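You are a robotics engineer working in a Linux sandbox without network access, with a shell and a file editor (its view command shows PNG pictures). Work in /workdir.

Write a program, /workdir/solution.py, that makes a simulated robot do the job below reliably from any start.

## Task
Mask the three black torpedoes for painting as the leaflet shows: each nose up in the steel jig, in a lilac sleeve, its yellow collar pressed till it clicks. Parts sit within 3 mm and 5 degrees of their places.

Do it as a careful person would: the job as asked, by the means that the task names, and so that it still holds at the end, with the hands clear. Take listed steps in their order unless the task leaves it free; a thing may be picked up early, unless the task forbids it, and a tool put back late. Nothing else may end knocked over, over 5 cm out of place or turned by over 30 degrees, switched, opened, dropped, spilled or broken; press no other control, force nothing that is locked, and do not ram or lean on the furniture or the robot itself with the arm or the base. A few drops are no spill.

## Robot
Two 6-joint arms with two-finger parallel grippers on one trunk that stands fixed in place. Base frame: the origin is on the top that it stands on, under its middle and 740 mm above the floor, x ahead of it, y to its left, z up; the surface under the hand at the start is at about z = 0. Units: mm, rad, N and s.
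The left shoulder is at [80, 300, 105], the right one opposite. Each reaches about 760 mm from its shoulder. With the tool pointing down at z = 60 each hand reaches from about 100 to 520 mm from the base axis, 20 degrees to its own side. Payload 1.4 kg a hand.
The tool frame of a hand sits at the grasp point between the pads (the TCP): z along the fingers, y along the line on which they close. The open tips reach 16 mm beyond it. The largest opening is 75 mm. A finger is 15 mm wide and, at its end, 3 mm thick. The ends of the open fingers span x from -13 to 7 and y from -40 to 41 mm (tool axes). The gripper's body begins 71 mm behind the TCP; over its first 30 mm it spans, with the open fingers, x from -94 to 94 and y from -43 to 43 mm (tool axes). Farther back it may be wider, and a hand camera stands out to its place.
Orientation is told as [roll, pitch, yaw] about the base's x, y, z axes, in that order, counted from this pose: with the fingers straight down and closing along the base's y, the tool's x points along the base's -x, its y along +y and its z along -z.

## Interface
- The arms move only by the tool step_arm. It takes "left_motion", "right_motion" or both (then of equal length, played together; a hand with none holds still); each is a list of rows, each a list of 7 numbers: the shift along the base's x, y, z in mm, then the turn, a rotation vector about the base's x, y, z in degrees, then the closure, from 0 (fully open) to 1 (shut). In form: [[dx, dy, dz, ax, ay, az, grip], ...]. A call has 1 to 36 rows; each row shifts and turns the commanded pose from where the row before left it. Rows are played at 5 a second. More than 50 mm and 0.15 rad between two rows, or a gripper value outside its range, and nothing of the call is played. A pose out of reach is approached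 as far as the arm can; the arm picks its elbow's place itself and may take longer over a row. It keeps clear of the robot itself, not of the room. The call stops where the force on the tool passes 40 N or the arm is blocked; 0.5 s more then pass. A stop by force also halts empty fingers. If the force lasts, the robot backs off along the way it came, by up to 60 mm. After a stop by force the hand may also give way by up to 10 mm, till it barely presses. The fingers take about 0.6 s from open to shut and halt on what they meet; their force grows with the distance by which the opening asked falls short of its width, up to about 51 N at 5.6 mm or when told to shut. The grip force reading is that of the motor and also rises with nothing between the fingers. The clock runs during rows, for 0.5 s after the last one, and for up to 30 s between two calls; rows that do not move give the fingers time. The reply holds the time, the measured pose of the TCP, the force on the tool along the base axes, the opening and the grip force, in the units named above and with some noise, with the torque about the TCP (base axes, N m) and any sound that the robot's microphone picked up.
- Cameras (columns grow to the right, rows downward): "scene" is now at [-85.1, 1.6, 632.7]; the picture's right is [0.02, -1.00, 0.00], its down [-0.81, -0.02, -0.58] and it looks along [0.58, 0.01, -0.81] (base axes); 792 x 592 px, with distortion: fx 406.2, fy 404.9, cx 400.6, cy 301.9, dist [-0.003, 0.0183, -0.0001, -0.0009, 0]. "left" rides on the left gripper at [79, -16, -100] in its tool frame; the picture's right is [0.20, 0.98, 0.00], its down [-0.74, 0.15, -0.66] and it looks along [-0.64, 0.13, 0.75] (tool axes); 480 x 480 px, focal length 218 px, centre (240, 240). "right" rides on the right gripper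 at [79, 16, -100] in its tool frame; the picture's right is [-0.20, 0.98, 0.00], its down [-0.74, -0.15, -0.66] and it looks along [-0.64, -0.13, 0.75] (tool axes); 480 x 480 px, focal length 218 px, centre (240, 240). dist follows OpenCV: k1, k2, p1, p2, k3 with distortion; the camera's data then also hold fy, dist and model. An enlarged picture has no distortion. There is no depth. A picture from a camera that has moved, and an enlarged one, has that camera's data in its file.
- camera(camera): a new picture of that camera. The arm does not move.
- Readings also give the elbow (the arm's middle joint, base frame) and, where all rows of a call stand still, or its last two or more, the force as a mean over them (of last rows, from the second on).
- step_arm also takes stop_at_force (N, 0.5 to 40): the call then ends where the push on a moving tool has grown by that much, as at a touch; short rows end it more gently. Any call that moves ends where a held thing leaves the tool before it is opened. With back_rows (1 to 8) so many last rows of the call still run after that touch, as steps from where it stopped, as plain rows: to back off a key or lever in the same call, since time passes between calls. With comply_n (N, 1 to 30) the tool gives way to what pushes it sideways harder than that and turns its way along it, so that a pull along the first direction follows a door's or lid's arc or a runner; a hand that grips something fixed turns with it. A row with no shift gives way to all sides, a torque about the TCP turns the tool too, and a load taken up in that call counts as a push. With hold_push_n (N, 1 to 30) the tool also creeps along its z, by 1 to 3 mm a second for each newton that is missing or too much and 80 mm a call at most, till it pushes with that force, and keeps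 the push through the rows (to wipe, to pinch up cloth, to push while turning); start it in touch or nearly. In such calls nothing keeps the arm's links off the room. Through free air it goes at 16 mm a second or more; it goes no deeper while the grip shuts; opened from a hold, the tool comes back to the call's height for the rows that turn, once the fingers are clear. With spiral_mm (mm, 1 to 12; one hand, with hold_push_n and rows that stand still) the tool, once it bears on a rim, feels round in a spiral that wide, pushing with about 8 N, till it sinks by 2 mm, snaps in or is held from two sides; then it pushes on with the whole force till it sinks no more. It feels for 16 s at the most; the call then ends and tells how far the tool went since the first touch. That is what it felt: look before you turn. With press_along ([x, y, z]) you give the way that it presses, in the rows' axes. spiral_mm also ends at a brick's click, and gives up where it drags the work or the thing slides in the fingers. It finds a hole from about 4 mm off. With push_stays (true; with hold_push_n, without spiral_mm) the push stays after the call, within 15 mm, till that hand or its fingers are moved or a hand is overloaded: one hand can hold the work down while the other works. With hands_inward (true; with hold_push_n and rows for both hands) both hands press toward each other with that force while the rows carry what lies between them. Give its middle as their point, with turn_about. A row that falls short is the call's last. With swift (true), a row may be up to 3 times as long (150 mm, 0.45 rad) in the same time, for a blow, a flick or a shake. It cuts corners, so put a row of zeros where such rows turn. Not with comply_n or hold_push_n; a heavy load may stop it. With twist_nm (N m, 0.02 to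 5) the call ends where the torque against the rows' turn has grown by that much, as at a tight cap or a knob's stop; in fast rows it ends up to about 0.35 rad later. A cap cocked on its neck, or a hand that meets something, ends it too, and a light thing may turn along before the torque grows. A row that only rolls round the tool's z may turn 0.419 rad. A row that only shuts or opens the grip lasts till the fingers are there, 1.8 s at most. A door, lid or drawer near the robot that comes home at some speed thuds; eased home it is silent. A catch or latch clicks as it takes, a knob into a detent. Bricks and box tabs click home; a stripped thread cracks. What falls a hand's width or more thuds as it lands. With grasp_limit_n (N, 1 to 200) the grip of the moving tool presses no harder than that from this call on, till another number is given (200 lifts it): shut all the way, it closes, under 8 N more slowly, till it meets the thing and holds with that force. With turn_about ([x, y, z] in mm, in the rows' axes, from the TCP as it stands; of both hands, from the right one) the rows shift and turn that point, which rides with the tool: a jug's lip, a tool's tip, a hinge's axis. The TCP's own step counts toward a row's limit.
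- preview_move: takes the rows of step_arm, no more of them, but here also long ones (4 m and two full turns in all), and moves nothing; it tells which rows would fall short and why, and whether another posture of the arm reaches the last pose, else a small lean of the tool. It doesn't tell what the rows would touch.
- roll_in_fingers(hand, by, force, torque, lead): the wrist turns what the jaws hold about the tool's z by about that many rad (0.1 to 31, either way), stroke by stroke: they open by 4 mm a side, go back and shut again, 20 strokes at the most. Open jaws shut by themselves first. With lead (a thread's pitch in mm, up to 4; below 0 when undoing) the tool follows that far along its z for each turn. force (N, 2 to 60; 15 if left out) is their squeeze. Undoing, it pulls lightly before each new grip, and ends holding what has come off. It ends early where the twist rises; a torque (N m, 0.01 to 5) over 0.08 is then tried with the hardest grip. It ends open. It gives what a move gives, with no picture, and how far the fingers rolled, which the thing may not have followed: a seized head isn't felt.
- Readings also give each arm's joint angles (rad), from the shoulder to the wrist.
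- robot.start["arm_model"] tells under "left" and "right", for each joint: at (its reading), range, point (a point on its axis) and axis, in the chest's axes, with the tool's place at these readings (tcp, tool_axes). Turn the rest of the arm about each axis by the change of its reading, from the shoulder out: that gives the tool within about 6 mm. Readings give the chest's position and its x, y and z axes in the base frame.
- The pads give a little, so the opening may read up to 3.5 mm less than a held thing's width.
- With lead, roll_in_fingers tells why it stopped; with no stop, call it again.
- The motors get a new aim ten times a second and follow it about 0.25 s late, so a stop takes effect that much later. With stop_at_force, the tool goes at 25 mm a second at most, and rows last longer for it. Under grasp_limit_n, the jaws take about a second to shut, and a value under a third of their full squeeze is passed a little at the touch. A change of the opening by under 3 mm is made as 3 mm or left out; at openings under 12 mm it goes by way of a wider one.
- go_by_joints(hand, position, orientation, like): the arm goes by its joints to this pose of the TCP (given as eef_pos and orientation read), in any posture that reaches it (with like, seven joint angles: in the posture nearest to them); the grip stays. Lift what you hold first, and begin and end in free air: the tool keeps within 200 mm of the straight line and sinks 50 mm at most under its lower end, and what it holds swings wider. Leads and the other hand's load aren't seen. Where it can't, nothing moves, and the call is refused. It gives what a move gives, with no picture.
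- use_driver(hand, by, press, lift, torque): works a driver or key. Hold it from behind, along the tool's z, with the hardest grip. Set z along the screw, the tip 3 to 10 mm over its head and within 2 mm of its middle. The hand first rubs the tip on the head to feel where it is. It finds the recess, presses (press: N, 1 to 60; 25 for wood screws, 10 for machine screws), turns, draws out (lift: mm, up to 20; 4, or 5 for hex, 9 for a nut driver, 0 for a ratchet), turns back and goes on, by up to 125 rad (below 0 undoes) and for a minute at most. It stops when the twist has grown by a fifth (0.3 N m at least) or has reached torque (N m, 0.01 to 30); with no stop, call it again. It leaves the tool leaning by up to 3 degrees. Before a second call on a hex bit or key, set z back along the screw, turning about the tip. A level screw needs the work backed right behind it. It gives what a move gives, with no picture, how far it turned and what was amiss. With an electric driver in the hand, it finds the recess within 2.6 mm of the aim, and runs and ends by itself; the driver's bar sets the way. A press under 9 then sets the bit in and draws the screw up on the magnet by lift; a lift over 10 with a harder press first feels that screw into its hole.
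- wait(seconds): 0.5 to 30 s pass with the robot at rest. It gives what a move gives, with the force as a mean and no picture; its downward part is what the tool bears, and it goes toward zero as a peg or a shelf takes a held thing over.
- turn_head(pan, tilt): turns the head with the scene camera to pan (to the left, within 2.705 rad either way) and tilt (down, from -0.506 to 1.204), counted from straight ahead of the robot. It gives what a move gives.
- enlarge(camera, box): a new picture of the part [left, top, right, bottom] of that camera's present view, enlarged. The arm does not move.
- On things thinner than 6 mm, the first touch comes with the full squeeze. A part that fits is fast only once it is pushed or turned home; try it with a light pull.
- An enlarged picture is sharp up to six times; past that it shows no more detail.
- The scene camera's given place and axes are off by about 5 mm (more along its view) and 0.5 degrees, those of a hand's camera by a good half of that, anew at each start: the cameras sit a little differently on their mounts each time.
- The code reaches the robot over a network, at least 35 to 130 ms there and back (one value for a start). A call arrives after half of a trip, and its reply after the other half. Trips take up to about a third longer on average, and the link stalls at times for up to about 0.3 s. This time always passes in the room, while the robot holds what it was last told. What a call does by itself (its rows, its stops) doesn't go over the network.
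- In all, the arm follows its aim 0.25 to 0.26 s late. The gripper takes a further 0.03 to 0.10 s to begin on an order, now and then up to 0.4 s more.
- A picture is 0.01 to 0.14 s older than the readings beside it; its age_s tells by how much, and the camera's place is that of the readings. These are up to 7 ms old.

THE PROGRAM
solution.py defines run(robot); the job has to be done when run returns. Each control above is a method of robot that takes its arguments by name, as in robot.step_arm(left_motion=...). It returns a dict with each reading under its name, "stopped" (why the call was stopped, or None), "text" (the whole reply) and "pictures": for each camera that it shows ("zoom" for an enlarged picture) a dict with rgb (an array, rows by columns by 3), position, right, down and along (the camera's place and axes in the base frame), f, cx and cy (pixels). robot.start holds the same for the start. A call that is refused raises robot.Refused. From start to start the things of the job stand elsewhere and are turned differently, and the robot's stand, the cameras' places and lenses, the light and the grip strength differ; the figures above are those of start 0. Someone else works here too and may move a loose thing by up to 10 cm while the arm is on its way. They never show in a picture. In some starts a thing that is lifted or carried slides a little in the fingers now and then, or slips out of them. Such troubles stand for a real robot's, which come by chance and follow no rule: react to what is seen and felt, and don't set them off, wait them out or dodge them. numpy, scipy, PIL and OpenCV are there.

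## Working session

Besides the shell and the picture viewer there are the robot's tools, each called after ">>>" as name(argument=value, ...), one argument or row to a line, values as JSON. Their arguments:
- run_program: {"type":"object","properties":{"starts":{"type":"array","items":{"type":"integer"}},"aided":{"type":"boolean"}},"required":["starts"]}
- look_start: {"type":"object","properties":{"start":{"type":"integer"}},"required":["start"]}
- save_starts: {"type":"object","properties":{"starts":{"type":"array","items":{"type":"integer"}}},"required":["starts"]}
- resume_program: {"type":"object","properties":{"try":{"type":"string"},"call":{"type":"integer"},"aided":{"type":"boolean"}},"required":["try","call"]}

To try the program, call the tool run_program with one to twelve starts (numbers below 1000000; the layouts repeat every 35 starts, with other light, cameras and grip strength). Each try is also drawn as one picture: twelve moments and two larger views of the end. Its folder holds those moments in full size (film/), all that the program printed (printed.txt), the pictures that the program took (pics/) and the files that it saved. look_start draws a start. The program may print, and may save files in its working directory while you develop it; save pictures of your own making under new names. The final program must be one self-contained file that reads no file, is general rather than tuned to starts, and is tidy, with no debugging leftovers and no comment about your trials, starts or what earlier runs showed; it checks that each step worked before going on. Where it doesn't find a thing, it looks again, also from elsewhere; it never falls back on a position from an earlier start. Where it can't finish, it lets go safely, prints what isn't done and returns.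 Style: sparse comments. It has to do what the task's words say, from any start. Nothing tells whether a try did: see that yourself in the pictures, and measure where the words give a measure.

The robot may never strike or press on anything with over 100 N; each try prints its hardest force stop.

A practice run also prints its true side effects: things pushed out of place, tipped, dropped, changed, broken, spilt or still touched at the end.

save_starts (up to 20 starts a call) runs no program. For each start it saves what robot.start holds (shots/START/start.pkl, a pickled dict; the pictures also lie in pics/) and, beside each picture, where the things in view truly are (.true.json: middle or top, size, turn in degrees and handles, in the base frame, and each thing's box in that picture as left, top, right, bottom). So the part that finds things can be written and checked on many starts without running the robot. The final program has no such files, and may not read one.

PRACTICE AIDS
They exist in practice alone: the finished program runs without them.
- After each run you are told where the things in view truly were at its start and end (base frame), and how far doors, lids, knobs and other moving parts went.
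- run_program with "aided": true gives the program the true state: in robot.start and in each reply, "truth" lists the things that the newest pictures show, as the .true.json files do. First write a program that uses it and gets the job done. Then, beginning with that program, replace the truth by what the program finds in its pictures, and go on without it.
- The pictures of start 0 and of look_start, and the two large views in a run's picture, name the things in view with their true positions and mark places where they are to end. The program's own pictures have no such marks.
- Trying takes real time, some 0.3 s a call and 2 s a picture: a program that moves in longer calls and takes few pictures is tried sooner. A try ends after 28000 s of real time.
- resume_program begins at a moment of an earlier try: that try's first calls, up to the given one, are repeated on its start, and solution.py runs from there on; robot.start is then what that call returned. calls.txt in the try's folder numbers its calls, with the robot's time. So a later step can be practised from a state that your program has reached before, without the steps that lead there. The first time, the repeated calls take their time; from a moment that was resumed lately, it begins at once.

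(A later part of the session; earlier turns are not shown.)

```bash
cd /workdir && cat src/f_paths.py src/g_hand.py
```

```text
# ---------------------------------------------------------------- paths

# Balls (x, z, radius) that cover a finger, in the tool's frame.
FINGER_BALLS = np.array([(4, 12, 3), (-3, 12, 3), (3, 3, 4), (-11, 3, 4), (2, -10, 5), (-20, -10, 5),
                         (0, -24, 7), (-32, -24, 7), (-2, -39, 10), (-25, -40, 10), (-48, -41, 9),
                         (-6, -55, 13), (-35, -56, 13), (-62, -57, 11), (-85, -62, 11)], float)


def hand_balls(arm, gap):
    """Balls (x, y, z, radius) that cover the hand, in the tool's frame."""
    balls = [(x, side * (gap / 2 + r), z, r) for x, z, r in FINGER_BALLS for side in (1, -1)]
    balls += [(x, y, -81, 20) for x in (-15, -44, -75) for y in (-28, 0, 28)]
    balls += [(-44, 0, -115, 36), (-44, 0, -160, 38)]
    return balls + [(x, arm.bracket[1, 3], -109, r) for x, r in ((86, 20), (55, 10), (35, 10), (10, 12))]


def part_balls(part):
    heights = np.arange(6, part.kind.length, 12)[:, None]
    return [(*centre, part.kind.radius + 1) for centre in carry(part.pose, heights * Z)]


def arm_balls(arm, qs, hand):
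    """Centres and radii of balls over the whole arm; the first six cover its base and upper arm."""
    links, p = arm.chain.links(qs), arm.chain.points
    groups = [(links[0], [(*p[0] - 30 * Z, 55), (*p[1], 55)]),
              (links[1], [(*c, 42) for c in np.linspace(p[1], p[2], 5)[1:]]),
              (links[2], [(*c, 42) for c in np.linspace(p[2] + 60 * Z, p[3], 5)]),
              (links[3], [(*p[4] + 60 * Z, 40)]),
              (arm.local @ arm.modelled(qs, arm.errors), hand)]
    centres = [np.array(balls)[:, :3] @ motion[:, :3, :3].transpose(0, 2, 1) + motion[:, None, :3, 3]
               for motion, balls in groups]
    return np.hstack(centres), np.concatenate([np.array(balls)[:, 3] for _, balls in groups])


class Space:
    """The free room around one arm. The fingertips and what they hold may touch down on ground."""

    def __init__(self, arm, other, obstacles, gap, held, ground):
        hand, load = hand_balls(arm, gap), part_balls(held) if held else []
        self.arm, self.hand, self.ground = arm, hand + load, ground
        self.tips = np.array([False] * 6 + [ball[2] > -15 for ball in hand] + [True] * len(load))
        self.boxes, self.rods = obstacles
        self.other = arm_balls(other, other.q[None], hand_balls(other, other.gap)[::3])

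    def clearance(self, qs):
        centres, radii = arm_balls(self.arm, qs, self.hand)
        moving, gaps = centres[:, 6:], []
        for pose, half in self.boxes:
            gap = norm(np.maximum(abs(carry(inv(pose), moving)) - half, 0), axis=-1)
            gaps.append(np.where(self.tips & (pose[2, 3] + half[2] < self.ground + 5), np.inf, gap))
        for (a, b), radius in self.rods:
            share = np.clip((moving - a) @ (b - a) / np.sum((b - a) ** 2), 0, 1)
            gaps.append(norm(moving - a - share[..., None] * (b - a), axis=-1) - radius)
        gaps.append((norm(moving[:, :, None] - self.other[0], axis=-1) - self.other[1]).min(-1) - 20)
        own = norm(centres[:, 12:, None] - centres[:, None, :6], axis=-1) - radii[:6] - radii[12:, None]
        return np.minimum((np.min(gaps, 0) - radii[6:]).min(1), own.min((1, 2)) - 5)

    def cost_of(self, poses):
        """How awkward the straight way through some poses is; infinite where it cannot be gone."""
        way = np.vstack([poses[:1]] + [between(a, b, 15) for a, b in zip(poses, poses[1:])])
        qs = self.arm.joints_for(way)
        room = self.arm.chain.room(qs).min()
        if room < 0.06 or abs(np.diff(qs, axis=0)).max(initial=0) > 0.3:
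            return np.inf
        free = self.clearance(qs).min()
        if free < 3:
            return np.inf
        return (max(0, 25 - free) / 7) ** 2 + (max(0, 0.25 - room) / 0.12) ** 2 + np.max(qs[:, 4] ** 2)

    def leg(self, a, b):
        """Evenly spaced joint angles from a to b, their spacing in mm and their clearances."""
        length = norm((b - a) * [480, 420, 450, 260, 190, 140])
        qs = np.linspace(a, b, 2 + int(length / 18))
        return qs, length / (len(qs) - 1), self.clearance(qs)

    def detours(self, q):
        """Joint angles with the hand higher up or farther in."""
        pose = self.arm.local @ self.arm.modelled(q, self.arm.errors)
        outward = turn(q[0] * Z) @ X
        found = [q]
        for up, back in itertools.product((0, 45, 100, 170, 240), (0, 90, -70)):
            tilts = turn(np.outer(np.arange(0, 50, 10) * DEG, np.cross(outward, Z)))
            qs = self.arm.joints_for(pose_of(pose[:3, 3] + up * Z - back * outward, tilts @ pose[:3, :3]))
            found += list(qs[self.arm.chain.room(qs) > 0.1][:1]) if up or back else []
        return found

    def route(self, goal):
        """Rows of joint angles that lead to a pose, slower where things are near."""
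        first, last = self.detours(self.arm.q), self.detours(self.arm.joints_for(goal))
        least = min(6.0, self.clearance(np.array([first[0], last[0]])).min() - 1.5)

        def cost(a, b):
            _, spacing, free = self.leg(a, b)
            if free.min() < least:
                return np.inf
            return spacing * np.sum(1 + (np.maximum(0, 40 - free[1:]) / 14) ** 3)

        out, home = [cost(first[0], q) for q in first], [cost(q, last[0]) for q in last]
        best, corners = np.inf, None
        for i, k in sorted(np.ndindex(len(first), len(last)), key=lambda ik: out[ik[0]] + home[ik[1]]):
            if out[i] + home[k] + 300 * norm((first[i] - last[k])[:3]) < best:
                total = out[i] + home[k] + cost(first[i], last[k])
                if total < best:
                    best, corners = total, [first[0], first[i], last[k], last[0]]
        if corners is None:
            raise Trouble(f"no free way for the {self.arm.side} arm")
        rows = []
        for a, b in zip(corners, corners[1:]):
            qs, spacing, free = self.leg(a, b)
            pace = np.clip(0.6 * np.minimum(free[1:], free[:-1]), 8, 40)
            pace[[0, -1]] = np.minimum(pace[[0, -1]], 14)
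            times = np.r_[0, np.cumsum(spacing / pace)]
            ticks = np.linspace(0, times[-1], 1 + int(np.ceil(times[-1])))[1:]
            rows += [a + (b - a) * share for share in np.interp(ticks, times, np.linspace(0, 1, len(qs)))]
        return rows or last[:1]



# ---------------------------------------------------------------- hands at the bench

Plan = namedtuple("Plan", "cost hand part hold at standoff lift")
# The card sleeve and the soft collar have to stay round in the grip.
SQUEEZE = {"torpedo": 35, "sleeve": 6, "collar": 2}
HOVER = {"torpedo": 32, "sleeve": 22, "collar": 20}
# Ways to hold a part: the tool's angle to its axis, the TCP's place along and behind it, a cost.
STANDING = {"torpedo": [(45, 110, 0, 0), (50, 105, 0, 0.2), (56, 96, 0, 1.5), (62, 90, 0, 3)],
            "sleeve": [(45, 78, 0, 0), (52, 78, 0, 0.3), (35, 82, 0, 0.5), (60, 78, 0, 1.5),
                       (20, 86, 0, 3)],
            "collar": [(24, 19.5, 3, 0), (30, 19.3, 4, 0.7), (15, 19.5, 1, 1), (36, 18.8, 5, 1.5),
                       (44, 18, 6.5, 3), (52, 17, 8, 4), (0, 19.5, -2, 3), (-20, 18.3, -6, 4)]}
LYING = {"torpedo": [(70, 88, 11.5, 0), (64, 89, 11.5, 0.5)],
         "sleeve": [(70, 62, 9.5, 0), (64, 62, 9.5, 0.5), (66, 86, 9.5, 1.5)],
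         "collar": [(70, 9, 8, 0), (64, 10, 8, 0.5)]}
GRIP_SPOTS = {"torpedo": (20, 50, 68, 86, 104, 122, 140), "sleeve": (12, 30, 49, 68, 86), "collar": (6,)}
# Angles from upright at which to let go of a part on the board, with their costs.
RESTING, TIPPING_OVER = {0: 0, 90: 5, 70: 30}, {134: 0, 128: 3, 123: 6}
# The cost of having to put a part down and take it anew.
REGRASP = 40


def ways_to_hold(part):
    """The good holds, and for a fallen part all those that only serve to get it out into the open."""
    kind = part.kind
    if part.upright:
        return STANDING[kind.name]
    return LYING[kind.name] + [(tilt, height, 19 - kind.radius, 4 + abs(height - kind.length / 2) / 12)
                               for tilt in (64, 75, 90, 110, 128) for height in GRIP_SPOTS[kind.name]]


def opening_for(part):
    return 2 * part.kind.radius + (22 if part.upright else 13)


def retreat_from(pose, kind):
    """The pose from which the hand comes in to a standing part, and to which it leaves."""
    ahead = unit(np.cross(pose[:3, 1], Z))
    return shifted(pose, 48 * Z - 8 * ahead if kind is COLLAR else 25 * Z - 42 * ahead)


class Hand(Arm):
    """An arm that finds its way by what its camera sees of the bench."""

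    def __init__(self, robot, side, bench):
        super().__init__(robot, side)
        self.bench, self.other = bench, None
        self.held, self.way_out = None, None
        self.risen = self.calibrated = False

    def space(self, gap, without=(), held=None, ground=-np.inf):
        return Space(self, self.other, self.bench.obstacles(without), gap, held, ground)

    def travel(self, goal):
        self.follow(self.space(self.gap, held=self.held).route(goal), rest=2)

    def stance(self, outward, radius, height, tilt):
        heading = np.sign(self.chain.base[1]) * outward * DEG
        return pose_of(self.chain.base * [1, 1, 0] + turn(heading * Z) @ [radius, 0, height],
                       tool_axes(heading, tilt * DEG))

    def park(self):
        goal, self.local = self.stance(20, 225, 330, 52), np.eye(4)
        if norm(difference(goal, self.pose)[:3]) > 30:
            self.travel(goal)

    def rise(self):
        """Straight up out of whatever the hand starts among; the wrist has to tilt for that."""
        start = self.pose
        outward = turn(self.q[0] * Z) @ X
        self.risen = True
        top = pose_of([*start[:2, 3], 320], turn(50 * DEG * np.cross(outward, Z)) @ start[:3, :3])
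        way = between(start, top, 4)
        self.follow(self.joints_for(np.array([*way[:7], *way[8:-1:5], top])), rest=0)

    def withdraw(self):
        """Gets out from among the parts, with open fingers unless they hold one."""
        way_out, self.way_out = self.way_out, None
        self.relax()
        if self.held and (self.dropped or self.gap < 1.2 * self.held.kind.radius):
            self.held = None
        if not self.held and self.closed:
            self.grip(min(self.gap + 23, self.OPENING))
        if way_out is not None:
            self.slide(way_out, 8)

    def find_fingers(self):
        """Measures where the camera truly sits on the hand."""
        view = self.look(carry(self.pose, box((-40, 10), (-60, 60), (-30, 22))))
        found = fit(view, fingers(self.gap), self.pose, spread_of(4, 0.3), view.place)
        if found.match < 0.45:
            raise Trouble(f"the {self.side} camera does not show the fingers")
        self.mount = inv(found.pose) @ view.pose

    def sight_jig(self):
        """Measures the hand's true pose against the jig; False if it should show and does not."""
        view = self.look()
        spread = spread_of(3, 1) if self.sightings else spread_of(10, 4)
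        found = fit(view, self.bench.jig_shape, self.bench.jig, spread, view.place)
        found = fit(view, self.bench.jig_shape, found.pose, spread_of(3, 1), self.pose[:3, 3])
        if found.match > 0.5 and found.seen > 0.14:
            self.learn(self.bench.jig @ inv(found.pose) @ self.pose, found.spread)
        return found.match > 0.5 or found.seen < 0.2

    def calibrate(self):
        if self.calibrated:
            return
        jig = self.bench.jig[:3, 3]
        ahead = heading_of(jig - self.chain.base)
        spots = [(70, 265, 0, 38), (30, 190, 15, 42), (70, 150, -15, 30), (120, 265, 0, 38),
                 (80, 230, 20, 42), (80, 230, -20, 42), (160, 265, 0, 38), (130, 200, 0, 35)]
        for back, z, aside, tilt in spots:
            heading = ahead + aside * DEG
            goal = pose_of(jig + turn(heading * Z) @ [-back, 0, z - jig[2]],
                           tool_axes(heading, tilt * DEG))
            if len(self.sightings) < 3 and self.space(self.gap).cost_of([goal]) < 3:
                self.travel(goal)
                self.sight_jig()
        if not self.sightings:
            raise Trouble(f"the {self.side} camera does not show the jig")
        self.calibrated = True

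    def anchor(self, part, shape, needed=True):
        """Corrects the hand's pose by where its camera sees a part of known pose."""
        low, high = max(shape[0].spans[0][0], 0), min(shape[0].spans[-1][1], part.kind.length)
        view = self.look(around(carry(part.pose, [low * Z, high * Z]), part.kind.radius + 14))
        found = fit(view, shape, part.pose, spread_of([3, 3, 2], 0.4), self.pose[:3, 3])
        if found.match > 0.45:
            self.local = part.pose @ inv(found.pose) @ self.local
        elif needed:
            raise Trouble(f"the {part.kind.name} is not where it was")

    def examine(self, plan):
        """A fallen part may lie on something: a close look tells its height and slope."""
        part = plan.part
        self.grip(self.OPENING)
        self.travel(plan.standoff)
        view = self.look(around(part.ends, 50))
        ray = unit(part.middle - self.bench.lens.place)
        # What the scene camera cannot tell: how near the part is, and which end is nearer.
        unseen = np.array([np.r_[12 * ray, 0 * Z], np.r_[0 * Z, 9 * DEG * np.cross(ray, part.pose[:3, 2])]]).T
        spread = spread_of(3, [2, 2, 0], part.pose[:3, :3])
        found = max((fit(view, part.shape, pose, wide, part.middle)
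                     for pose in either_way(part.kind, part.pose)
                     for wide in (2 * spread, np.hstack([spread, unseen]))), key=lambda found: found.match)
        found = fit(view, part.shape, found.pose, spread, part.middle)
        if found.match < 0.55:
            raise Trouble(f"the {part.kind.name} is not where it was")
        if found.pose[:3, 2] @ part.pose[:3, 2] < 0:
            part.pose = part.pose @ end_for_end(part.kind)
        flat = self.bench.laid_flat(part)
        part.pose = pose_of(found.pose[:3, 3], lying_axes(found.pose[:3, 2]))
        if (part.ends - flat.ends)[:, 2].max() < 10:
            part.pose = flat.pose

    def plan_placing(self, kind, index, hold):
        """The cost and the heading of the best way to put a part on, held in that way."""
        seat, mouth = self.bench.seat(kind, index)
        space = self.space(2 * kind.radius + 18, without=self.bench.stacks[index].values())
        ahead = heading_of(seat[:3, 3] - self.chain.base)
        sight = heading_of(seat[:3, 3] - self.bench.lens.place)
        options = []
        for heading in ahead + np.arange(-36, 37, 12) * DEG:
            home = seat @ pose_of(axes=turn((heading - heading_of(seat[:3, 0])) * Z)) @ hold
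            way = [shifted(home, (mouth + HOVER[kind.name]) * Z), home, retreat_from(home, kind)]
            blind = max(0, 32 - abs(heading - sight) / DEG) / 10
            options.append((space.cost_of(way) + blind ** 2, heading))
        return min(options)

    def best_socket(self, kind, hold):
        """Cost and index; the farthest comes first, so that the hand need not reach over it later."""
        held_too_low = hold[2, 3] < 0.38 * kind.length
        order = sorted([] if held_too_low else self.bench.ready_for(kind),
                       key=lambda k: -norm(self.bench.socket(k)[:3, 3] - self.chain.base))
        return min(((self.plan_placing(kind, k, hold)[0] + 5 * rank, k) for rank, k in enumerate(order)),
                   default=(np.inf, None))

    def grasps(self, part, way):
        """The cost, the hold and the tool's pose of each grasp of a part in one way."""
        tilt, height, back, cost = way
        hold = pose_of([-back, 0, height], tool_axes(0, tilt * DEG))
        if part.upright:
            ahead = heading_of(part.middle - self.chain.base) - heading_of(part.pose[:3, 0])
            return [(cost + aside ** 2 / 2, hold, part.pose @ pose_of(axes=turn((ahead + aside) * Z)) @ hold)
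                    for aside in np.arange(-120, 121, 15) * DEG]
        reverse = end_for_end(part.kind) @ hold
        ends = [(hold, hold), (reverse if part.kind is TORPEDO else hold, reverse)]
        return [(cost + abs(lean) / 5, held, part.pose @ pose_of(axes=turn(lean * DEG * Z)) @ taken)
                for held, taken in ends for lean in (0, -15, 15)]

    def plans(self, parts, most=np.inf):
        """The ways to take one of the parts to a socket, by grasps up to a cost."""
        placings = {}
        for part in parts:
            kind = part.kind
            space = self.space(opening_for(part), without=[part], ground=part.ground)
            for way in ways_to_hold(part):
                for cost, hold, at in self.grasps(part, way):
                    standoff = retreat_from(at, kind) if part.upright else shifted(at, 50 * Z)
                    lift = shifted(at, (68 if kind is TORPEDO else 40) * Z)
                    cost += space.cost_of([standoff, at, lift]) if cost <= most else np.inf
                    if cost < np.inf:
                        key = hold.tobytes()
                        if key not in placings:
                            placings[key] = min(self.best_socket(kind, hold)[0], REGRASP)
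                        yield Plan(cost + placings[key], self, part, hold, at, standoff, lift)

    def pick(self, plan):
        part, at = plan.part, plan.at
        width = 2 * part.kind.radius
        self.grip(opening_for(part))
        self.travel(plan.standoff)
        self.anchor(part, part.shape)
        self.slide(plan.standoff)
        self.way_out = plan.standoff
        low = part.kind is COLLAR or not part.upright
        near = shifted(at, 6 * Z) if low else at
        self.slide(near, 7)
        self.anchor(part, part.shape)
        if low:
            self.settle(near, within=(1, 2, 1), tries=2)
            self.slide(at, 2)
        self.settle(at, within=(0.9, 0.8 if low else 2, 1), tries=4)
        self.grip(0, SQUEEZE[part.kind.name])
        if not 0.65 * width < self.gap < width + 2:
            raise Trouble(f"the {part.kind.name} is not between the fingers")
        self.held, self.dropped = Part(part.kind, inv(self.pose) @ at @ inv(plan.hold)), False
        self.held.pose[1, 3] -= carry(self.held.pose, plan.hold[2, 3] * Z)[1]
        self.bench.loose = [other for other in self.bench.loose if other is not part]
        self.way_out = plan.lift
        self.slide(plan.lift, 6)
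        self.way_out = None

    def ways_down(self, pitches):
        """For each way to rest the held part on the board before the jig, its cost and the tool's way."""
        kind, ways = self.held.kind, {}
        space = self.space(44, held=self.held, ground=BOARD_Z)
        spots = carry(self.bench.jig, box((-150, -100), range(-300, 301, 60), [2]))
        for spot, pitch in itertools.product(spots[abs(spots[:, 1]) < 200], pitches):
            found = []
            for heading in np.arange(0, 360, 30) * DEG if pitch or kind is not TORPEDO else []:
                axes = turn(heading * Z) @ turn(pitch * DEG * Y)
                middle = spot + abs(axes[2]) @ [kind.radius, 0, kind.length / 2] * Z
                part = Part(kind, pose_of(middle, axes) @ pose_of(-kind.length / 2 * Z))
                at = part.pose @ inv(self.held.pose)
                way = [shifted(at, 45 * Z), at, shifted(at, 50 * Z) if pitch else retreat_from(at, kind)]
                cost = space.cost_of(way) + pitches[pitch]
                if cost < np.inf:
                    found.append((part, (cost, way)))
            ways.update(sorted(found, key=lambda item: item[1][0])[:None if pitch else 1])
        return ways

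    def put_down(self, pitches=RESTING):
        """Sets the held part down, if possible so that it can be taken well again."""
        ways = self.ways_down(pitches)
        if not ways:
            raise Trouble(f"there is no room to put the {self.held.kind.name} down")
        again = dict.fromkeys(ways, 2 * REGRASP)
        for hand in (self, self.other):
            for plan in hand.plans(ways, most=2):
                again[plan.part] = min(again[plan.part], plan.cost)
        above, at, away = ways[min(ways, key=lambda part: ways[part][0] + again[part])][1]
        self.travel(above)
        self.way_out = above
        self.slide(shifted(at, 8 * Z))
        self.slide(at, 2)
        self.held, self.way_out = None, away
        self.withdraw()

    def measure_held(self, afresh):
        """Finds the part in the fingers, by the hand's camera and then the scene camera."""
        kind, tool = self.held.kind, self.pose
        top = kind.length + 1 if kind is COLLAR else inv(self.held.pose)[2, 3] - 18
        # Close over its socket, a torpedo's tail cannot be told from the dark bore.
        shape = section(squeezed(kind, self.gap), 10 if kind is TORPEDO and not afresh else -1, top)
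        ends = around(carry(tool @ self.held.pose, [0 * Z, top * Z]), kind.radius + 18)
        spreads = ([size * spread_of([3, 0.5, 3], [0.7, 3, 0.7], tool[:3, :3]) for size in (1, 2.5)]
                   if afresh else [spread_of(0.4, 0.2)])
        view = self.look(ends)
        fits = [fit(view, shape, self.pose @ self.held.pose, spread, tool[:3, 3]) for spread in spreads]
        near = fits[-1] if fits[-1].match > fits[0].match + 0.04 else fits[0]
        if near.match < 0.4:
            raise Trouble(f"the {kind.name} does not show in the fingers")
        far = fit(self.bench.look(ends), shape, near.pose, near.spread, tool[:3, 3], 0.2)
        self.held.pose = inv(self.pose) @ (far if far.match > 0.4 else near).pose
```

```bash
cd /workdir && cat src/h_fitting.py src/i_job.py; cat dev.py
```

```text
# ---------------------------------------------------------------- fitting a part

class Fitting:
    """Brings the part in a hand home. Heights are those of its foot over its seat."""

    def __init__(self, hand, index):
        self.hand, self.kind = hand, hand.held.kind
        self.stack = hand.bench.stacks[index]
        self.seat, self.mouth = hand.bench.seat(self.kind, index)
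        self.hover = self.mouth + HOVER[self.kind.name]
        _, self.heading = hand.plan_placing(self.kind, index, inv(hand.held.pose))

    @property
    def foot(self):
        return (self.hand.pose @ self.hand.held.pose)[:3, 3]

    @property
    def offset(self):
        return carry(inv(self.seat), self.foot)

    def tool_at(self, height, aside=(0, 0)):
        held = self.hand.held.pose
        axes = tool_axes(self.heading, np.arccos(-held[2, 2]))
        axes = turn_between(axes @ held[:3, 2], self.seat[:3, 2]) @ axes
        return pose_of(carry(self.seat, [*aside, height]) - axes @ held[:3, 3], axes)

    def locate(self, afresh):
        if self.kind is not TORPEDO:
            bare = 140 if self.kind is COLLAR else 110
            self.hand.anchor(self.stack["torpedo"], section(TORPEDO.shape, bare, 200), afresh)
        elif not self.hand.sight_jig() and afresh:
            raise Trouble("the jig is not where it was")
        self.hand.measure_held(afresh)

    def lower(self, height, step):
        self.hand.slide(self.tool_at(height), step)

    def centre(self, height, within, tries):
        self.hand.settle(self.tool_at(height), self.foot, (within, 2, 1), tries)

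    def feel_for_the_bore(self):
        """Circles the tail on the socket's rim under a light push."""
        thrust = self.hand.thrust(-3 * Z, self.foot)
        for radius in (1.5, 3, 4.5):
            if self.offset[2] > self.mouth - 4:
                circle = [self.tool_at(self.mouth - 2, point[:2]) for point in lathe([(0, radius)])[::6]]
                self.hand.follow(self.hand.joints_for(np.array(circle)), thrust=thrust)

    def enter(self):
        """Starts the part into its socket or over the nose."""
        for _ in range(3):
            self.locate(afresh=True)
            self.hand.way_out = self.tool_at(self.hover)
            self.lower(self.mouth + 7, 5)
            self.locate(afresh=False)
            self.centre(self.mouth + 4, 0.5 if self.kind is TORPEDO else 1.2, 3)
            self.lower(self.mouth - (7 if self.kind is TORPEDO else 16), 2.5)
            if self.kind is TORPEDO:
                self.feel_for_the_bore()
            if self.offset[2] < self.mouth - (4 if self.kind is TORPEDO else 10):
                return
            self.lower(self.hover, 5)
        raise Trouble(f"the {self.kind.name} does not go on")

    def complete(self):
        hand = self.hand
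        hand.travel(self.tool_at(self.hover))
        self.enter()
        self.lower(12, 6)
        self.lower(3, 2.5)
        if self.offset[2] > 12:
            raise Trouble(f"the {self.kind.name} sticks short of its place")
        hand.held, hand.way_out = None, retreat_from(hand.pose, self.kind)
        self.stack[self.kind.name] = Part(self.kind, self.seat)
        hand.withdraw()


def plan_press(hand, index):
    """The cost of the best way to press a collar, and the tool's axes in it."""
    options = []
    reach = norm(hand.bench.socket(index)[:3, 3] - hand.chain.base)
    for tilt in (24, 18, 30, 36, 44, 52):
        axes = tool_axes(0, tilt * DEG)
        cost, heading = hand.plan_placing(COLLAR, index, pose_of(COLLAR.length * Z - axes @ FINGERTIP, axes))
        options.append((cost + abs(tilt - 24) / 8 + reach / 150, tool_axes(heading, tilt * DEG)))
    return min(options, key=lambda option: option[0])


def press(hand, index, axes, most):
    """Pushes on the collar's top, a fingertip on each side of the nose, ever harder till it clicks.

    Under a light push, it then draws the torpedo plumb in its socket's play.
    """
    torpedo, clicks = hand.bench.stacks[index]["torpedo"], hand.clicks
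    top = carry(torpedo.pose, (COLLAR_SEAT + COLLAR.length) * Z)

    def tool_at(tip):
        return pose_of(tip - axes @ FINGERTIP, axes)

    hand.travel(tool_at(top + 40 * Z))
    hand.grip(17)
    hand.way_out = tool_at(top + 45 * Z)
    hand.slide(tool_at(top + 24 * Z), 5)
    hand.anchor(torpedo, section(TORPEDO.shape, 153, 200))
    hand.settle(tool_at(top + 20 * Z), top, (0.8, 3, 1), 3)
    hand.slide(tool_at(top + 2 * Z), 3)
    plumb = aim = (hand.tip - hand.bench.sway(index))[:2]
    for newtons in range(4, most + 1, 4):
        if hand.clicks > clicks or norm(hand.tip - top) > 12:
            break
        hand.push(tool_at(np.r_[aim, hand.tip[2]]), -newtons * Z, top)
        aim = aim + 0.7 * (plumb - hand.tip[:2])
    hand.slide(tool_at(np.r_[plumb, hand.tip[2]]), 1, hand.thrust(-3 * Z, top))
    hand.withdraw()


def plan_removal(hand, index):
    """The way to take a loose collar off with a level hand, which can then tip it right over."""
    collar = hand.bench.stacks[index]["collar"]
    hold = pose_of([-8, 0, COLLAR.length / 2], tool_axes(0, 98 * DEG))
    cost, heading = hand.plan_placing(COLLAR, index, hold)
    at = pose_of(collar.ends[0], turn(heading * Z)) @ hold
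    return Plan(cost, hand, collar, hold, at, shifted(at, 45 * Z), shifted(at, 50 * Z))



# ---------------------------------------------------------------- the job

class Job:
    STEPS, SETBACKS_IN_A_ROW = 60, 6

    def __init__(self, robot):
        self.bench = Bench(robot)
        self.setbacks = (Trouble, robot.Refused)
        left, right = self.hands = [Hand(robot, side, self.bench) for side in ("left", "right")]
        left.other, right.other = right, left
        self.clicked, self.presses = set(), [0] * len(SOCKETS)
        self.tried, self.fittings = [], 0

    @property
    def holder(self):
        return next((hand for hand in self.hands if hand.held), None)

    def clear_hands(self):
        for hand in self.hands:
            if not hand.risen:
                hand.rise()
            elif hand.closed or hand.way_out is not None:
                hand.withdraw()
        for hand in self.hands:
            hand.park()

    def take_stock(self):
        self.clear_hands()
        for hand in self.hands:
            if hand.mount is hand.bracket:
                hand.find_fingers()
        if self.bench.jig is None:
            self.bench.face_the_jig()
        self.bench.survey([hand.held for hand in self.hands if hand.held])
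        self.clicked -= set(self.bench.lacking(COLLAR))
        self.seek()

    def seek(self):
        """Looks for missing parts with the hands' cameras, and past the arms in other postures."""
        for outward, hand in itertools.product((-35, 65, 15), self.hands):
            if any(self.bench.missing(kind) > 0 for kind in KINDS) and not self.holder:
                hand.other.park()
                hand.calibrate()
                hand.travel(hand.stance(outward, 260, 235, 27))
                for camera in (self.bench, hand):
                    self.bench.search(camera, camera.look())
        for hand in self.hands:
            hand.park()

    def plan(self, parts):
        """The best plan for a hand that knows its errors; grasps that have failed come last."""
        def cost(plan):
            return plan.cost + 6 * sum(
                norm(difference(plan.at, at) * [1, 1, 1, 50, 50, 50]) < 20 for at in self.tried)

        while True:
            plan = min((plan for hand in self.hands for plan in hand.plans(parts)), key=cost, default=None)
            if plan is None:
                raise Trouble(f"no {parts[0].kind.name} is within reach")
            plan.hand.other.park()
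            if plan.hand.calibrated:
                return plan
            plan.hand.calibrate()

    def fetch(self, kind):
        parts = [part for part in self.bench.loose if part.kind is kind]
        if not parts:
            raise Trouble(f"a {kind.name} is nowhere to be seen")
        plan = self.plan(parts)
        if not plan.part.upright:
            plan.hand.examine(plan)
            plan = self.plan([plan.part])
        self.tried.append(plan.at)
        self.fittings = 0
        plan.hand.pick(plan)

    def fit_part(self, kind):
        if not self.holder:
            self.fetch(kind)
        hand = self.holder
        cost, index = hand.best_socket(kind, inv(hand.held.pose))
        self.fittings += 1
        if hand.held.kind is kind and cost < REGRASP and self.fittings <= 2:
            with self.listening(hand, index):
                Fitting(hand, index).complete()
        else:
            hand.put_down()

    def press_collar(self, index):
        cost, axes, hand = min(((*plan_press(hand, index), hand) for hand in self.hands),
                               key=lambda option: option[0])
        if cost == np.inf:
            raise Trouble("the collar cannot be reached for pressing")
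        hand.calibrate()
        with self.listening(hand, index):
            press(hand, index, axes, 4 if index in self.clicked else 32)

    def turn_collar_over(self, index):
        """A collar that has tumbled looks the same upside down, but cannot click."""
        plan = min((plan_removal(hand, index) for hand in self.hands), key=lambda plan: plan.cost)
        if plan.cost == np.inf:
            raise Trouble("the collar cannot be reached for turning over")
        plan.hand.calibrate()
        plan.hand.pick(plan)
        plan.hand.put_down(TIPPING_OVER)

    @contextmanager
    def listening(self, hand, index):
        clicks = hand.clicks
        try:
            yield
        finally:
            if hand.clicks > clicks:
                self.clicked.add(index)

    def faults(self, index):
        stack = self.bench.stacks[index]
        faults = [f"no {kind.name}" for kind in KINDS if kind.name not in stack]
        if "collar" in stack and index not in self.clicked:
            faults.append("the collar has not clicked")
        if "collar" in stack and norm(self.bench.sway(index)[:2]) > 2:
            faults.append("the torpedo leans")
        return faults

    def step(self):
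        """Does the next thing; returns whether there was any left."""
        self.take_stock()
        for index, stack in enumerate(self.bench.stacks):
            if len(stack) == len(KINDS) and self.faults(index) and self.presses[index] < 8:
                self.presses[index] += 1
                if self.presses[index] % 3 or index in self.clicked:
                    self.press_collar(index)
                else:
                    self.turn_collar_over(index)
                return True
        for kind in KINDS:
            if self.bench.lacking(kind):
                self.fit_part(kind)
                return True
        return False

    def work(self):
        setbacks = 0
        for _ in range(self.STEPS):
            try:
                if setbacks == self.SETBACKS_IN_A_ROW or not self.step():
                    return
                setbacks = 0
            except self.setbacks as setback:
                print(setback)
                setbacks += 1

    def leave(self):
        """Sets down what is still held, clears the hands and tells what is not done."""
        try:
            self.clear_hands()
            if self.holder:
                self.holder.put_down()
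                self.clear_hands()
        except self.setbacks as setback:
            print(setback)
        faults = [f"{name} socket: {', '.join(self.faults(index))}"
                  for index, name in enumerate(("right", "middle", "left")) if self.faults(index)]
        print("Not done: " + "; ".join(faults) if faults else "All three torpedoes are masked.")


def run(robot):
    job = Job(robot)
    job.work()
    job.leave()

# ---- dev hooks
import pickle,time,sys,os,traceback
np.set_printoptions(precision=1,suppress=True,linewidth=170,floatmode='fixed')
LOG=[];MOVES=[];LAST={}
DD=np.array([1,1,1,DEG,DEG,DEG])
OUT=open('dev.txt','w')
def say(*a): print('[%d %.0fs]'%(LAST['spy'].n,LAST.get('t',0)),*a,file=OUT,flush=True)
class Spy:
    def __init__(s,robot): s.r=robot;s.start=robot.start;s.Refused=robot.Refused;s.n=0;LAST['truth']=robot.start.get('truth');LAST['spy']=s
    def __getattr__(s,name):
        def call(**kw):
            r=getattr(s.r,name)(**kw);s.n+=1
            if 'truth' in r: LAST['truth']=r['truth']
            if 'time_s' in r: LAST['t']=r['time_s'];LAST['r']=r
            if name=='step_arm':
                extra=[l for l in r['text'].split('\n') if not l.startswith(('left_','right_','time_s','chest','head pan','left joints','right joints'))]
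                extra=[l for l in extra if 'mean' not in l]
                if extra or r['stopped']: say('   !!',r['stopped'],extra)
            return r
        return call
G=globals()
NAMED=['TORPEDO','SLEEVE','COLLAR','Job','Hand','Arm','Bench','Part','View','Chain','Plan','Fitting','Piece','Kind','Trouble','Refused']
Refused=KeyError
class Pk(pickle.Pickler):
    def persistent_id(s,o):
        if o is LAST['spy']: return 'spy'
        for n in NAMED:
            if o is G[n]: return n
class Upk(pickle.Unpickler):
    def persistent_load(s,n): return LAST['spy'] if n=='spy' else G[n]
def checkpoint(tag,*objs):
    os.makedirs('state',exist_ok=True)
    lens=LAST['job'].bench.lens
    if hasattr(lens,'rgb'): del lens.rgb,lens.colours
    with open('state/%d.pkl'%LAST['spy'].n,'wb') as f: Pk(f).dump((tag,LAST['job'])+objs)
    say('CHECKPOINT',tag)
def truth(word,near):
    T=[t for t in (LAST.get('truth') or []) if word in t['name']]
    if not T: return ''
    t=min(T,key=lambda t:norm(t['centre']-near));return 'TRUE %s t%s %s'%(np.array(t['centre']).astype(int),t.get('tilt'),t['foot_top_z'][0])
_snap=snap
def snap(*a):
    p=_snap(*a);p['n']=LAST['spy'].n
    LOG.append(dict(n=p['n'],cam=a[1],png=cv2.imencode('.jpg',p['rgb'],[1,96,cv2.IMWRITE_JPEG_SAMPLING_FACTOR,cv2.IMWRITE_JPEG_SAMPLING_FACTOR_444])[1],pic={k:x for k,x in p.items() if k!='rgb'},pose=View(p).pose,fits=[],truth=LAST.get('truth'),tag=sys._getframe(2).f_code.co_name))
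    return p
_vi=View.__init__
def vi(s,p,*a): _vi(s,p,*a);s.n=p.get('n')
View.__init__=vi
_fit=fit
def fit(view,shape,pose,spread,*a,**k):
    f=_fit(view,shape,pose,spread,*a,**k);who=sys._getframe(1).f_code.co_name
    for e in LOG[::-1]:
        if e['n']==view.n:
            e['pose']=view.pose.copy();e['fits'].append(dict(who=who,shape=[(p.points,)+tuple(p[1:]) for p in shape],pose0=pose.copy(),spread=spread,a=a,k=k,pose=f.pose,match=f.match,seen=f.seen));break
    if who not in('settled_fit','check_jig','inspect'): say('       fit',who,'%.2f %.2f'%(f.match,f.seen),difference(f.pose,pose)/DD)
    return f
def hook(cls,name,after=None,before=None):
    old=getattr(cls,name)
    def new(s,*a,**k):
        if before: before(s,*a)
        t=time.process_time();r=old(s,*a,**k)
        if after: after(s,r,time.process_time()-t,*a)
        return r
    setattr(cls,name,new)
def _sv(b,r,t,*a):
    say('SURVEY %.1fs'%t,b.jig[:2,3],' '.join('%s%s%s'%(p.kind.name[0],'' if p.upright else '-lying',p.middle.round().astype(int)) for p in b.loose))
    say('   stacks',' | '.join(' '.join('%s %.1f'%(n[0],p.pose[2,3])+(str(b.sway(i)[:2]) if n[0]=='t' else '')+(' '+truth('collar',p.middle) if n[0]=='c' else '') for n,p in s.items()) for i,s in enumerate(b.stacks)))
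def show(tag,f=None):
    f=f or LAST.get('fitting')
    if f is None: return
    h=f.hand
    if h.held is None: return
    P=h.pose@h.held.pose;D=inv(f.seat)@P
    say('  ',tag,D[:3,3],'mouth %.1f'%(D[2,3]-f.mouth),'lean',D[:2,2]/DEG,'F',h.force,'gap',h.gap,truth(f.kind.name,carry(P,f.kind.length/2*Z)))
hook(Bench,'survey',_sv)
hook(Job,'__init__',lambda j,*a:LAST.update(job=j))
hook(Job,'step',before=lambda j:checkpoint('step'))
def _bf(f): LAST['fitting']=f;checkpoint('fit',f);say('FIT',f.kind.name,f.seat[:3,3],'head %.0f'%(f.heading/DEG))
hook(Fitting,'complete',before=_bf)
for _n in ('locate','lower','centre','feel_for_the_bore'): hook(Fitting,_n,lambda f,r,t,*a,_n=_n:show(_n+(' %.0f'%a[0] if a else ''),f))
hook(Arm,'push',lambda h,r,t,*a:say('   push %.0f'%norm(a[1]),carry(h.pose,FINGERTIP)-a[2],'F',h.force,'gap',h.gap,truth('collar',a[2])))
hook(Arm,'relax',lambda h,r,t,*a:show('relax'))
hook(Arm,'grip',lambda h,r,t,*a:say('   grip',a,'gap',h.gap,'N',LAST['r'][h.side+'_grip_force']))
hook(Arm,'play',lambda h,r,t,*a:MOVES.append(dict(n=LAST['spy'].n,side=h.side,qa=h.chain.inverse(h.aim),q=h.q,F=h.force,T=np.array(LAST['r'][h.side+'_ft_torque']),J=h.chain.jacobian(h.q,h.reading[:3,3]),pose=h.pose,gap=h.gap,truth=LAST.get('truth'),lag=h.lag.copy())))
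hook(Arm,'follow',lambda h,r,t,*a:MOVES[-1].update(qs=np.array(a[0]),who=sys._getframe(2).f_code.co_name+'/'+sys._getframe(3).f_code.co_name))
Job.SETBACKS_IN_A_ROW=4;Job.STEPS=26
hook(Hand,'measure_held',lambda h,r,t,*a:say('       held: tcp in part',inv(h.held.pose)[:3,3],'tilt %.1f'%(np.arccos(-h.held.pose[2,2])/DEG)))
hook(Job,'plan',lambda j,p,t,*a:say('PLAN %.1fs cost %.1f'%(t,p.cost),p.hand.side,p.part.kind.name,p.part.middle,'tilt %.0f'%(np.arccos(-p.hold[2,2])/DEG),'head %.0f'%(heading_of(np.cross(p.standoff[:3,1],Z))/DEG)))
_ti=Trouble.__init__
def ti(s,*a): _ti(s,*a);say('TROUBLE',*a)
Trouble.__init__=ti
_run=run
RESUME=None
def run(robot):
    t=time.time();spy=Spy(robot);G['Refused']=robot.Refused
    try:
        if RESUME:
            spy.n=int(os.path.basename(RESUME)[:-4]);tag,job,*o=Upk(open(RESUME,'rb')).load();LAST['job']=job
            resumed(tag,job,*o)
        else: _run(spy)
    except Exception as e: say(traceback.format_exc());print('CRASH',repr(e))
    finally:
        say('END real %.0fs cpu %.0fs'%(time.time()-t,time.process_time()));pickle.dump(LOG,open('log.pkl','wb'));pickle.dump(MOVES,open('moves.pkl','wb'))
def resumed(tag,job,*o):
    if tag=='fit': o[0].complete();o[0].hand.park()
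    job.work()
_press=press
def press(h,i,axes,most):
    say('PRESS',h.side,i,most,'tilt %.0f'%(np.arccos(-axes[2,2])/DEG),'sway',h.bench.sway(i));LAST['top']=h.bench.socket(i,SOCKET_FLOOR+COLLAR_SEAT+12)[:3,3]
    try: _press(h,i,axes,most)
    finally: LAST['top']=None
def _sl(h,r,t,*a):
    if LAST.get('top') is not None: say('   slid',h.tip-LAST['top'],'F',h.force,'gap',h.gap,truth('collar',LAST['top']))
hook(Arm,'slide',_sl)
hook(Hand,'put_down',lambda h,r,t,*a:say('PUT DOWN %.1fs'%t,h.pose[:3,3]),before=lambda h,*a:checkpoint('down',h))
hook(Hand,'examine',lambda h,r,t,p:say('   examined',p.part.ends.ravel(),truth(p.part.kind.name,p.part.middle)),before=lambda h,p:say('   examine ',p.part.ends.ravel()))
_cg=Bench.check_guesses
def cg(c,g):
    p=_cg(c,g)
    if isinstance(c,Hand) or p.match<.85 or not p.upright: say('   guess',getattr(c,'side','scene'),p.kind.name,p.upright,p.middle,'%.2f'%p.match)
    return p
Bench.check_guesses=staticmethod(cg)
hook(Hand,'stance',lambda h,r,t,*a:a[0]!=20 and say('SEEK',h.side,a))
```

```bash
cd /workdir && grep -n "TROUBLE" runs/022_start80/dev.txt; awk '/^\[35[5-9] |^\[3[6-9][0-9] |^\[4[0-4][0-9] /' runs/022_start80/dev.txt | cut -c1-200 | head -90
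```

```text
281:[374 492s] TROUBLE the collar is not between the fingers
291:[400 535s] TROUBLE the collar is not between the fingers
303:[429 594s] TROUBLE the left arm stopped: stopped in row 10 (left hand): the held thing left the tool; the commanded pose is now the measured one
[356 463s]        fit sight_jig 0.67 0.91 [-7.5 -0.3  6.9 -1.8  0.9  4.2]
[356 463s]        fit sight_jig 0.67 0.91 [-0.1  0.1  0.1  0.0 -0.1  0.0]
[358 465s]        fit sight_jig 0.66 0.88 [-1.8 -0.0  1.3 -0.1  0.3  0.3]
[358 465s]        fit sight_jig 0.66 0.88 [-0.2  0.1  0.2  0.1  0.1  0.0]
[360 469s]        fit sight_jig 0.57 0.81 [ 4.0  0.1 -3.0 -0.0 -0.6 -0.2]
[360 469s]        fit sight_jig 0.58 0.81 [ 0.3 -0.9 -1.0 -0.2 -0.1 -0.1]
[360 469s] PLAN 3.0s cost 19.0 left collar [ 143.4 -203.8   15.9] tilt 52 head -81
[361 471s]    grip (45.4,) gap 44.9 N 0.0
[363 477s]        fit anchor 1.00 1.00 [-4.7 -1.1  4.4 -0.0  0.2 -0.0]
[365 480s]    !! None ["left hand out of reach, approached as far as the arm can: row 5 (row 5: the arm would meet the robot's body; short by 7.0 mm and 0.0 rad)"]
[366 480s]        fit anchor 1.00 1.00 [-0.4  0.6  0.8  0.0  0.1  0.0]
[368 482s]    !! None ["left hand out of reach, approached as far as the arm can: row 1 (row 1: the arm would meet the robot's body; short by 3.0 mm and 0.017 rad)"]
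[374 492s]    grip (0, 2) gap 0.0 N 11.0
[374 492s] TROUBLE the collar is not between the fingers
[374 492s] CHECKPOINT step
[376 494s]    grip (23.0,) gap 23.1 N 0.0
[385 506s] SURVEY 0.6s [ 342.8 -169.8] c[ 143 -204   16]
[385 506s]    stacks s 55.9 t 16.0[0.6 0.0] | s 56.5 c 153.0  t 16.0[ 0.3 -0.4] | s 56.1 c 152.9  t 16.0[ 0.3 -0.2]
[385 506s] PLAN 0.8s cost 19.6 left collar [ 143.4 -203.8   15.9] tilt 52 head -81
[386 509s]    grip (45.4,) gap 44.9 N 0.1
[389 519s]        fit anchor 1.00 1.00 [-2.0 -0.9  1.8 -0.1  0.1 -0.0]
[392 523s]        fit anchor 1.00 1.00 [-0.1  0.3  0.5 -0.1  0.1  0.0]
[400 535s]    grip (0, 2) gap 0.0 N 10.5
[400 535s] TROUBLE the collar is not between the fingers
[400 535s] CHECKPOINT step
[402 537s]    grip (23.0,) gap 23.1 N 0.1
[411 549s] SURVEY 0.6s [ 342.8 -169.8] c[ 149 -212   16]
[411 549s]    stacks s 56.0 t 16.0[0.6 0.0] | s 56.4 c 153.0  t 16.0[ 0.4 -0.4] | s 56.1 c 152.9  t 16.0[ 0.3 -0.2]
[411 549s] PLAN 0.6s cost 19.5 left collar [ 149.5 -211.8   16.0] tilt 52 head -80
[412 552s]    grip (45.4,) gap 44.9 N 0.1
[415 563s]        fit anchor 1.00 1.00 [-2.8 -1.3  2.1 -0.0  0.1 -0.0]
[418 566s]        fit anchor 0.95 1.00 [ 1.1  1.0  0.6 -0.0  0.1  0.0]
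[426 577s]    grip (0, 2) gap 17.8 N 4.5
[427 579s] CHECKPOINT down
[429 594s]    !! stopped in row 10 (left hand): the held thing left the tool; the commanded pose is now the measured one ['stopped in row 10 (left hand): the held thing left the tool; the commanded po
[429 594s] TROUBLE the left arm stopped: stopped in row 10 (left hand): the held thing left the tool; the commanded pose is now the measured one
[429 594s] CHECKPOINT step
[431 596s]    grip (23.0,) gap 23.1 N 0.2
[439 604s] SURVEY 0.6s [ 342.8 -169.8] c[243  73  16]
[439 604s]    stacks s 55.9 t 16.0[0.6 0.0] | s 56.3 c 153.0  t 16.0[ 0.4 -0.4] | s 56.0 c 152.9  t 16.0[ 0.3 -0.2]
[439 604s] PLAN 0.9s cost 0.7 right collar [243.4  73.4  16.0] tilt 30 head 64
[440 607s]    grip (45.4,) gap 45.4 N 0.0
[442 614s]        fit anchor 0.99 1.00 [0.3 1.8 1.0 0.0 0.0 0.0]
[445 618s]        fit anchor 1.00 1.00 [-2.6  0.6  0.2  0.1  0.0  0.0]
```

```bash
cd /workdir && cat pics.py; cat pstat.py; python3 pstat.py 022; ls runs/022_start80 runs/022_start80/pics | head -30
```

```text
# pics.py RUNPREFIX cols height n1 n2 ...  (call numbers) -> /tmp/m.png with fits drawn
from devlib import *
import sys
d=glob.glob('/workdir/runs/'+sys.argv[1]+'*')[0];L=loadlog(d);ims=[]
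for n in map(int,sys.argv[4:]):
    e=min(L,key=lambda e:abs(e['n']-n));im=draw(viewof(e),[(shapeof(f),f['pose']) for f in e['fits'][-4:]])
    cv2.putText(im,'%d %s '%(e['n'],e['tag'])+' '.join('%.2f'%f['match'] for f in e['fits'][-4:]),(3,20),0,0.65,(0,255,255),2);ims.append(im)
mont(ims,int(sys.argv[2]),h=int(sys.argv[3]))
import re,glob,sys,numpy as np
rows=[]
for f in sorted(sum((glob.glob('/workdir/runs/%s_*/dev.txt'%r) for r in sys.argv[1:]),[])):
    for blk in open(f).read().split('PRESS ')[1:]:
        blk=blk.split('CHECKPOINT')[0]
        P=[(int(a),np.array(b.split(),float)) for a,b in re.findall(r'push (\d+) \[([^\]]*)\]',blk)]
        if P: rows.append((max(np.hypot(*p[:2]) for n,p in P),f.split('/')[-2],blk[:22].replace('\n',''),'snap' in blk,' '.join('(%.0f %.0f %.0f)'%tuple(p) for n,p in P)))
d=np.array([r[0] for r in rows]);print(len(d),np.percentile(d,[10,50,75,90,97,100]).round(1),'levels',np.bincount([r[4].count('(') for r in rows if r[3]]))
for r in sorted(rows)[-12:]: print('%.1f'%r[0],*r[1:])
33 [1.2 3.4 4.2 5.4 6.4 7.5] levels [ 0  0  8 15  9  1]
4.1 022_start77 right 2 32 tilt 30 swa True (0 -3 -2) (-2 -4 -4)
4.2 022_start71 left 0 32 tilt 30 sway True (0 2 -1) (-0 1 -2) (-2 2 -4) (-4 2 -6)
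4.2 022_start81 right 1 32 tilt 24 swa True (-1 -0 -3) (-3 0 -4) (-4 -0 -6)
4.2 022_start72 right 2 32 tilt 30 swa True (-1 -0 -1) (-4 -2 -4)
4.8 022_start81 right 0 32 tilt 24 swa True (-3 -2 -3) (-4 -1 -4) (-4 -2 -6)
5.0 022_start79 right 1 32 tilt 24 swa True (-3 -3 -1) (-4 -3 -2) (-4 -3 -3) (-4 -3 -4)
5.2 022_start76 right 1 32 tilt 24 swa True (-2 -0 -2) (-2 -0 -3) (-4 -0 -4) (-5 -1 -6)
5.2 022_start72 right 0 32 tilt 24 swa True (-2 -1 -2) (-5 -1 -4)
5.5 022_start79 right 0 32 tilt 24 swa True (-4 -2 -1) (-5 -2 -2) (-4 -1 -3)
5.7 022_start74 right 0 32 tilt 24 swa True (-3 0 -1) (-5 0 -3) (-6 1 -4)
6.3 022_start81 right 2 32 tilt 30 swa True (-2 1 -2) (-3 2 -3) (-6 2 -5) (-6 0 -7)
7.5 022_start72 right 1 32 tilt 24 swa True (-2 0 -2) (-5 0 -4) (-7 -2 -5)
runs/022_start80:
calls.txt
dev.txt
film
film.png
log.pkl
moves.pkl
pics
printed.txt
solution.py
state

runs/022_start80/pics:
000_left.json
000_left.png
000_right.json
000_right.png
000_scene.json
000_scene.png
007_zoom.json
007_zoom.png
008_zoom.json
008_zoom.png
010_scene.json
010_scene.png
011_zoom.json
011_zoom.png
012_zoom.json
012_zoom.png
014_scene.json
```

```bash
cd /workdir && python3 pics.py 022_start80 3 420 363 366 389 392 415 418 && grep -h "PLAN.*collar" runs/0*_start{10,45,80}/dev.txt | cut -c1-120; grep -l "tilt 52 head" runs/0*/dev.txt | while read f; do grep -H "PLAN.*collar.*tilt \(52\|44\)" $f; done | cut -c1-140; sed -n 360,378p runs/022_start80/calls.txt | cut -c1-220
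```

```text
[238 314s] PLAN 0.6s cost 1.0 right collar [ 182.9 -130.2   15.9] tilt 24 head 24
[291 386s] PLAN 0.5s cost 0.8 right collar [ 215.8 -448.3   16.0] tilt 24 head -74
[241 324s] PLAN 1.8s cost 1.0 right collar [ 182.9 -131.1   15.9] tilt 30 head 24
[302 406s] PLAN 1.4s cost 1.0 right collar [ 215.9 -449.3   16.0] tilt 24 head -74
[367 499s] PLAN 2.3s cost 44.8 left collar [ 142.1 -202.6   15.9] tilt 44 head -111
[396 555s] PLAN 0.8s cost 0.6 right collar [242.2  72.0  15.9] tilt 24 head 64
[249 315s] PLAN 2.2s cost 1.1 right collar [ 184.1 -130.1   15.9] tilt 30 head 24
[308 391s] PLAN 1.3s cost 1.0 right collar [ 217.7 -448.1   16.0] tilt 30 head -73
[373 480s] PLAN 2.3s cost 44.3 left collar [ 143.3 -202.0   15.9] tilt 36 head -126
[400 526s] PLAN 0.9s cost 0.7 right collar [238.5  12.1  15.9] tilt 30 head 60
[241 310s] PLAN 2.8s cost 1.0 right collar [ 184.6 -132.1   15.9] tilt 30 head 23
[299 385s] PLAN 1.6s cost 1.1 right collar [ 216.6 -450.0   16.0] tilt 30 head -74
[360 469s] PLAN 3.0s cost 19.0 left collar [ 143.4 -203.8   15.9] tilt 52 head -81
[385 506s] PLAN 0.8s cost 19.6 left collar [ 143.4 -203.8   15.9] tilt 52 head -81
[411 549s] PLAN 0.6s cost 19.5 left collar [ 149.5 -211.8   16.0] tilt 52 head -80
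[439 604s] PLAN 0.9s cost 0.7 right collar [243.4  73.4  16.0] tilt 30 head 64
runs/014_start17/dev.txt:[390 489s] PLAN 0.5s cost 5.4 right collar [ 392.3 -349.1   16.0] tilt 44 head -23
runs/021_start39/dev.txt:[462 642s] PLAN 0.7s cost 9.0 right collar [ 325.0 -206.7   37.4] tilt 44 head 49
runs/022_start80/dev.txt:[360 469s] PLAN 3.0s cost 19.0 left collar [ 143.4 -203.8   15.9] tilt 52 head -81
runs/022_start80/dev.txt:[385 506s] PLAN 0.8s cost 19.6 left collar [ 143.4 -203.8   15.9] tilt 52 head -81
runs/022_start80/dev.txt:[411 549s] PLAN 0.6s cost 19.5 left collar [ 149.5 -211.8   16.0] tilt 52 head -80
360 469.1 s enlarge
361 471.3 s step_arm
362 477.2 s step_arm
363 477.3 s enlarge
364 478.3 s step_arm
365 479.8 s step_arm
366 479.9 s enlarge
367 480.8 s step_arm
368 481.6 s step_arm
369 484.3 s step_arm
370 485.3 s step_arm
371 486.2 s step_arm
372 487.1 s step_arm
373 488.1 s step_arm
374 491.8 s step_arm
375 492.8 s step_arm
376 494.1 s step_arm
377 495.9 s step_arm
378 504.0 s step_arm
```

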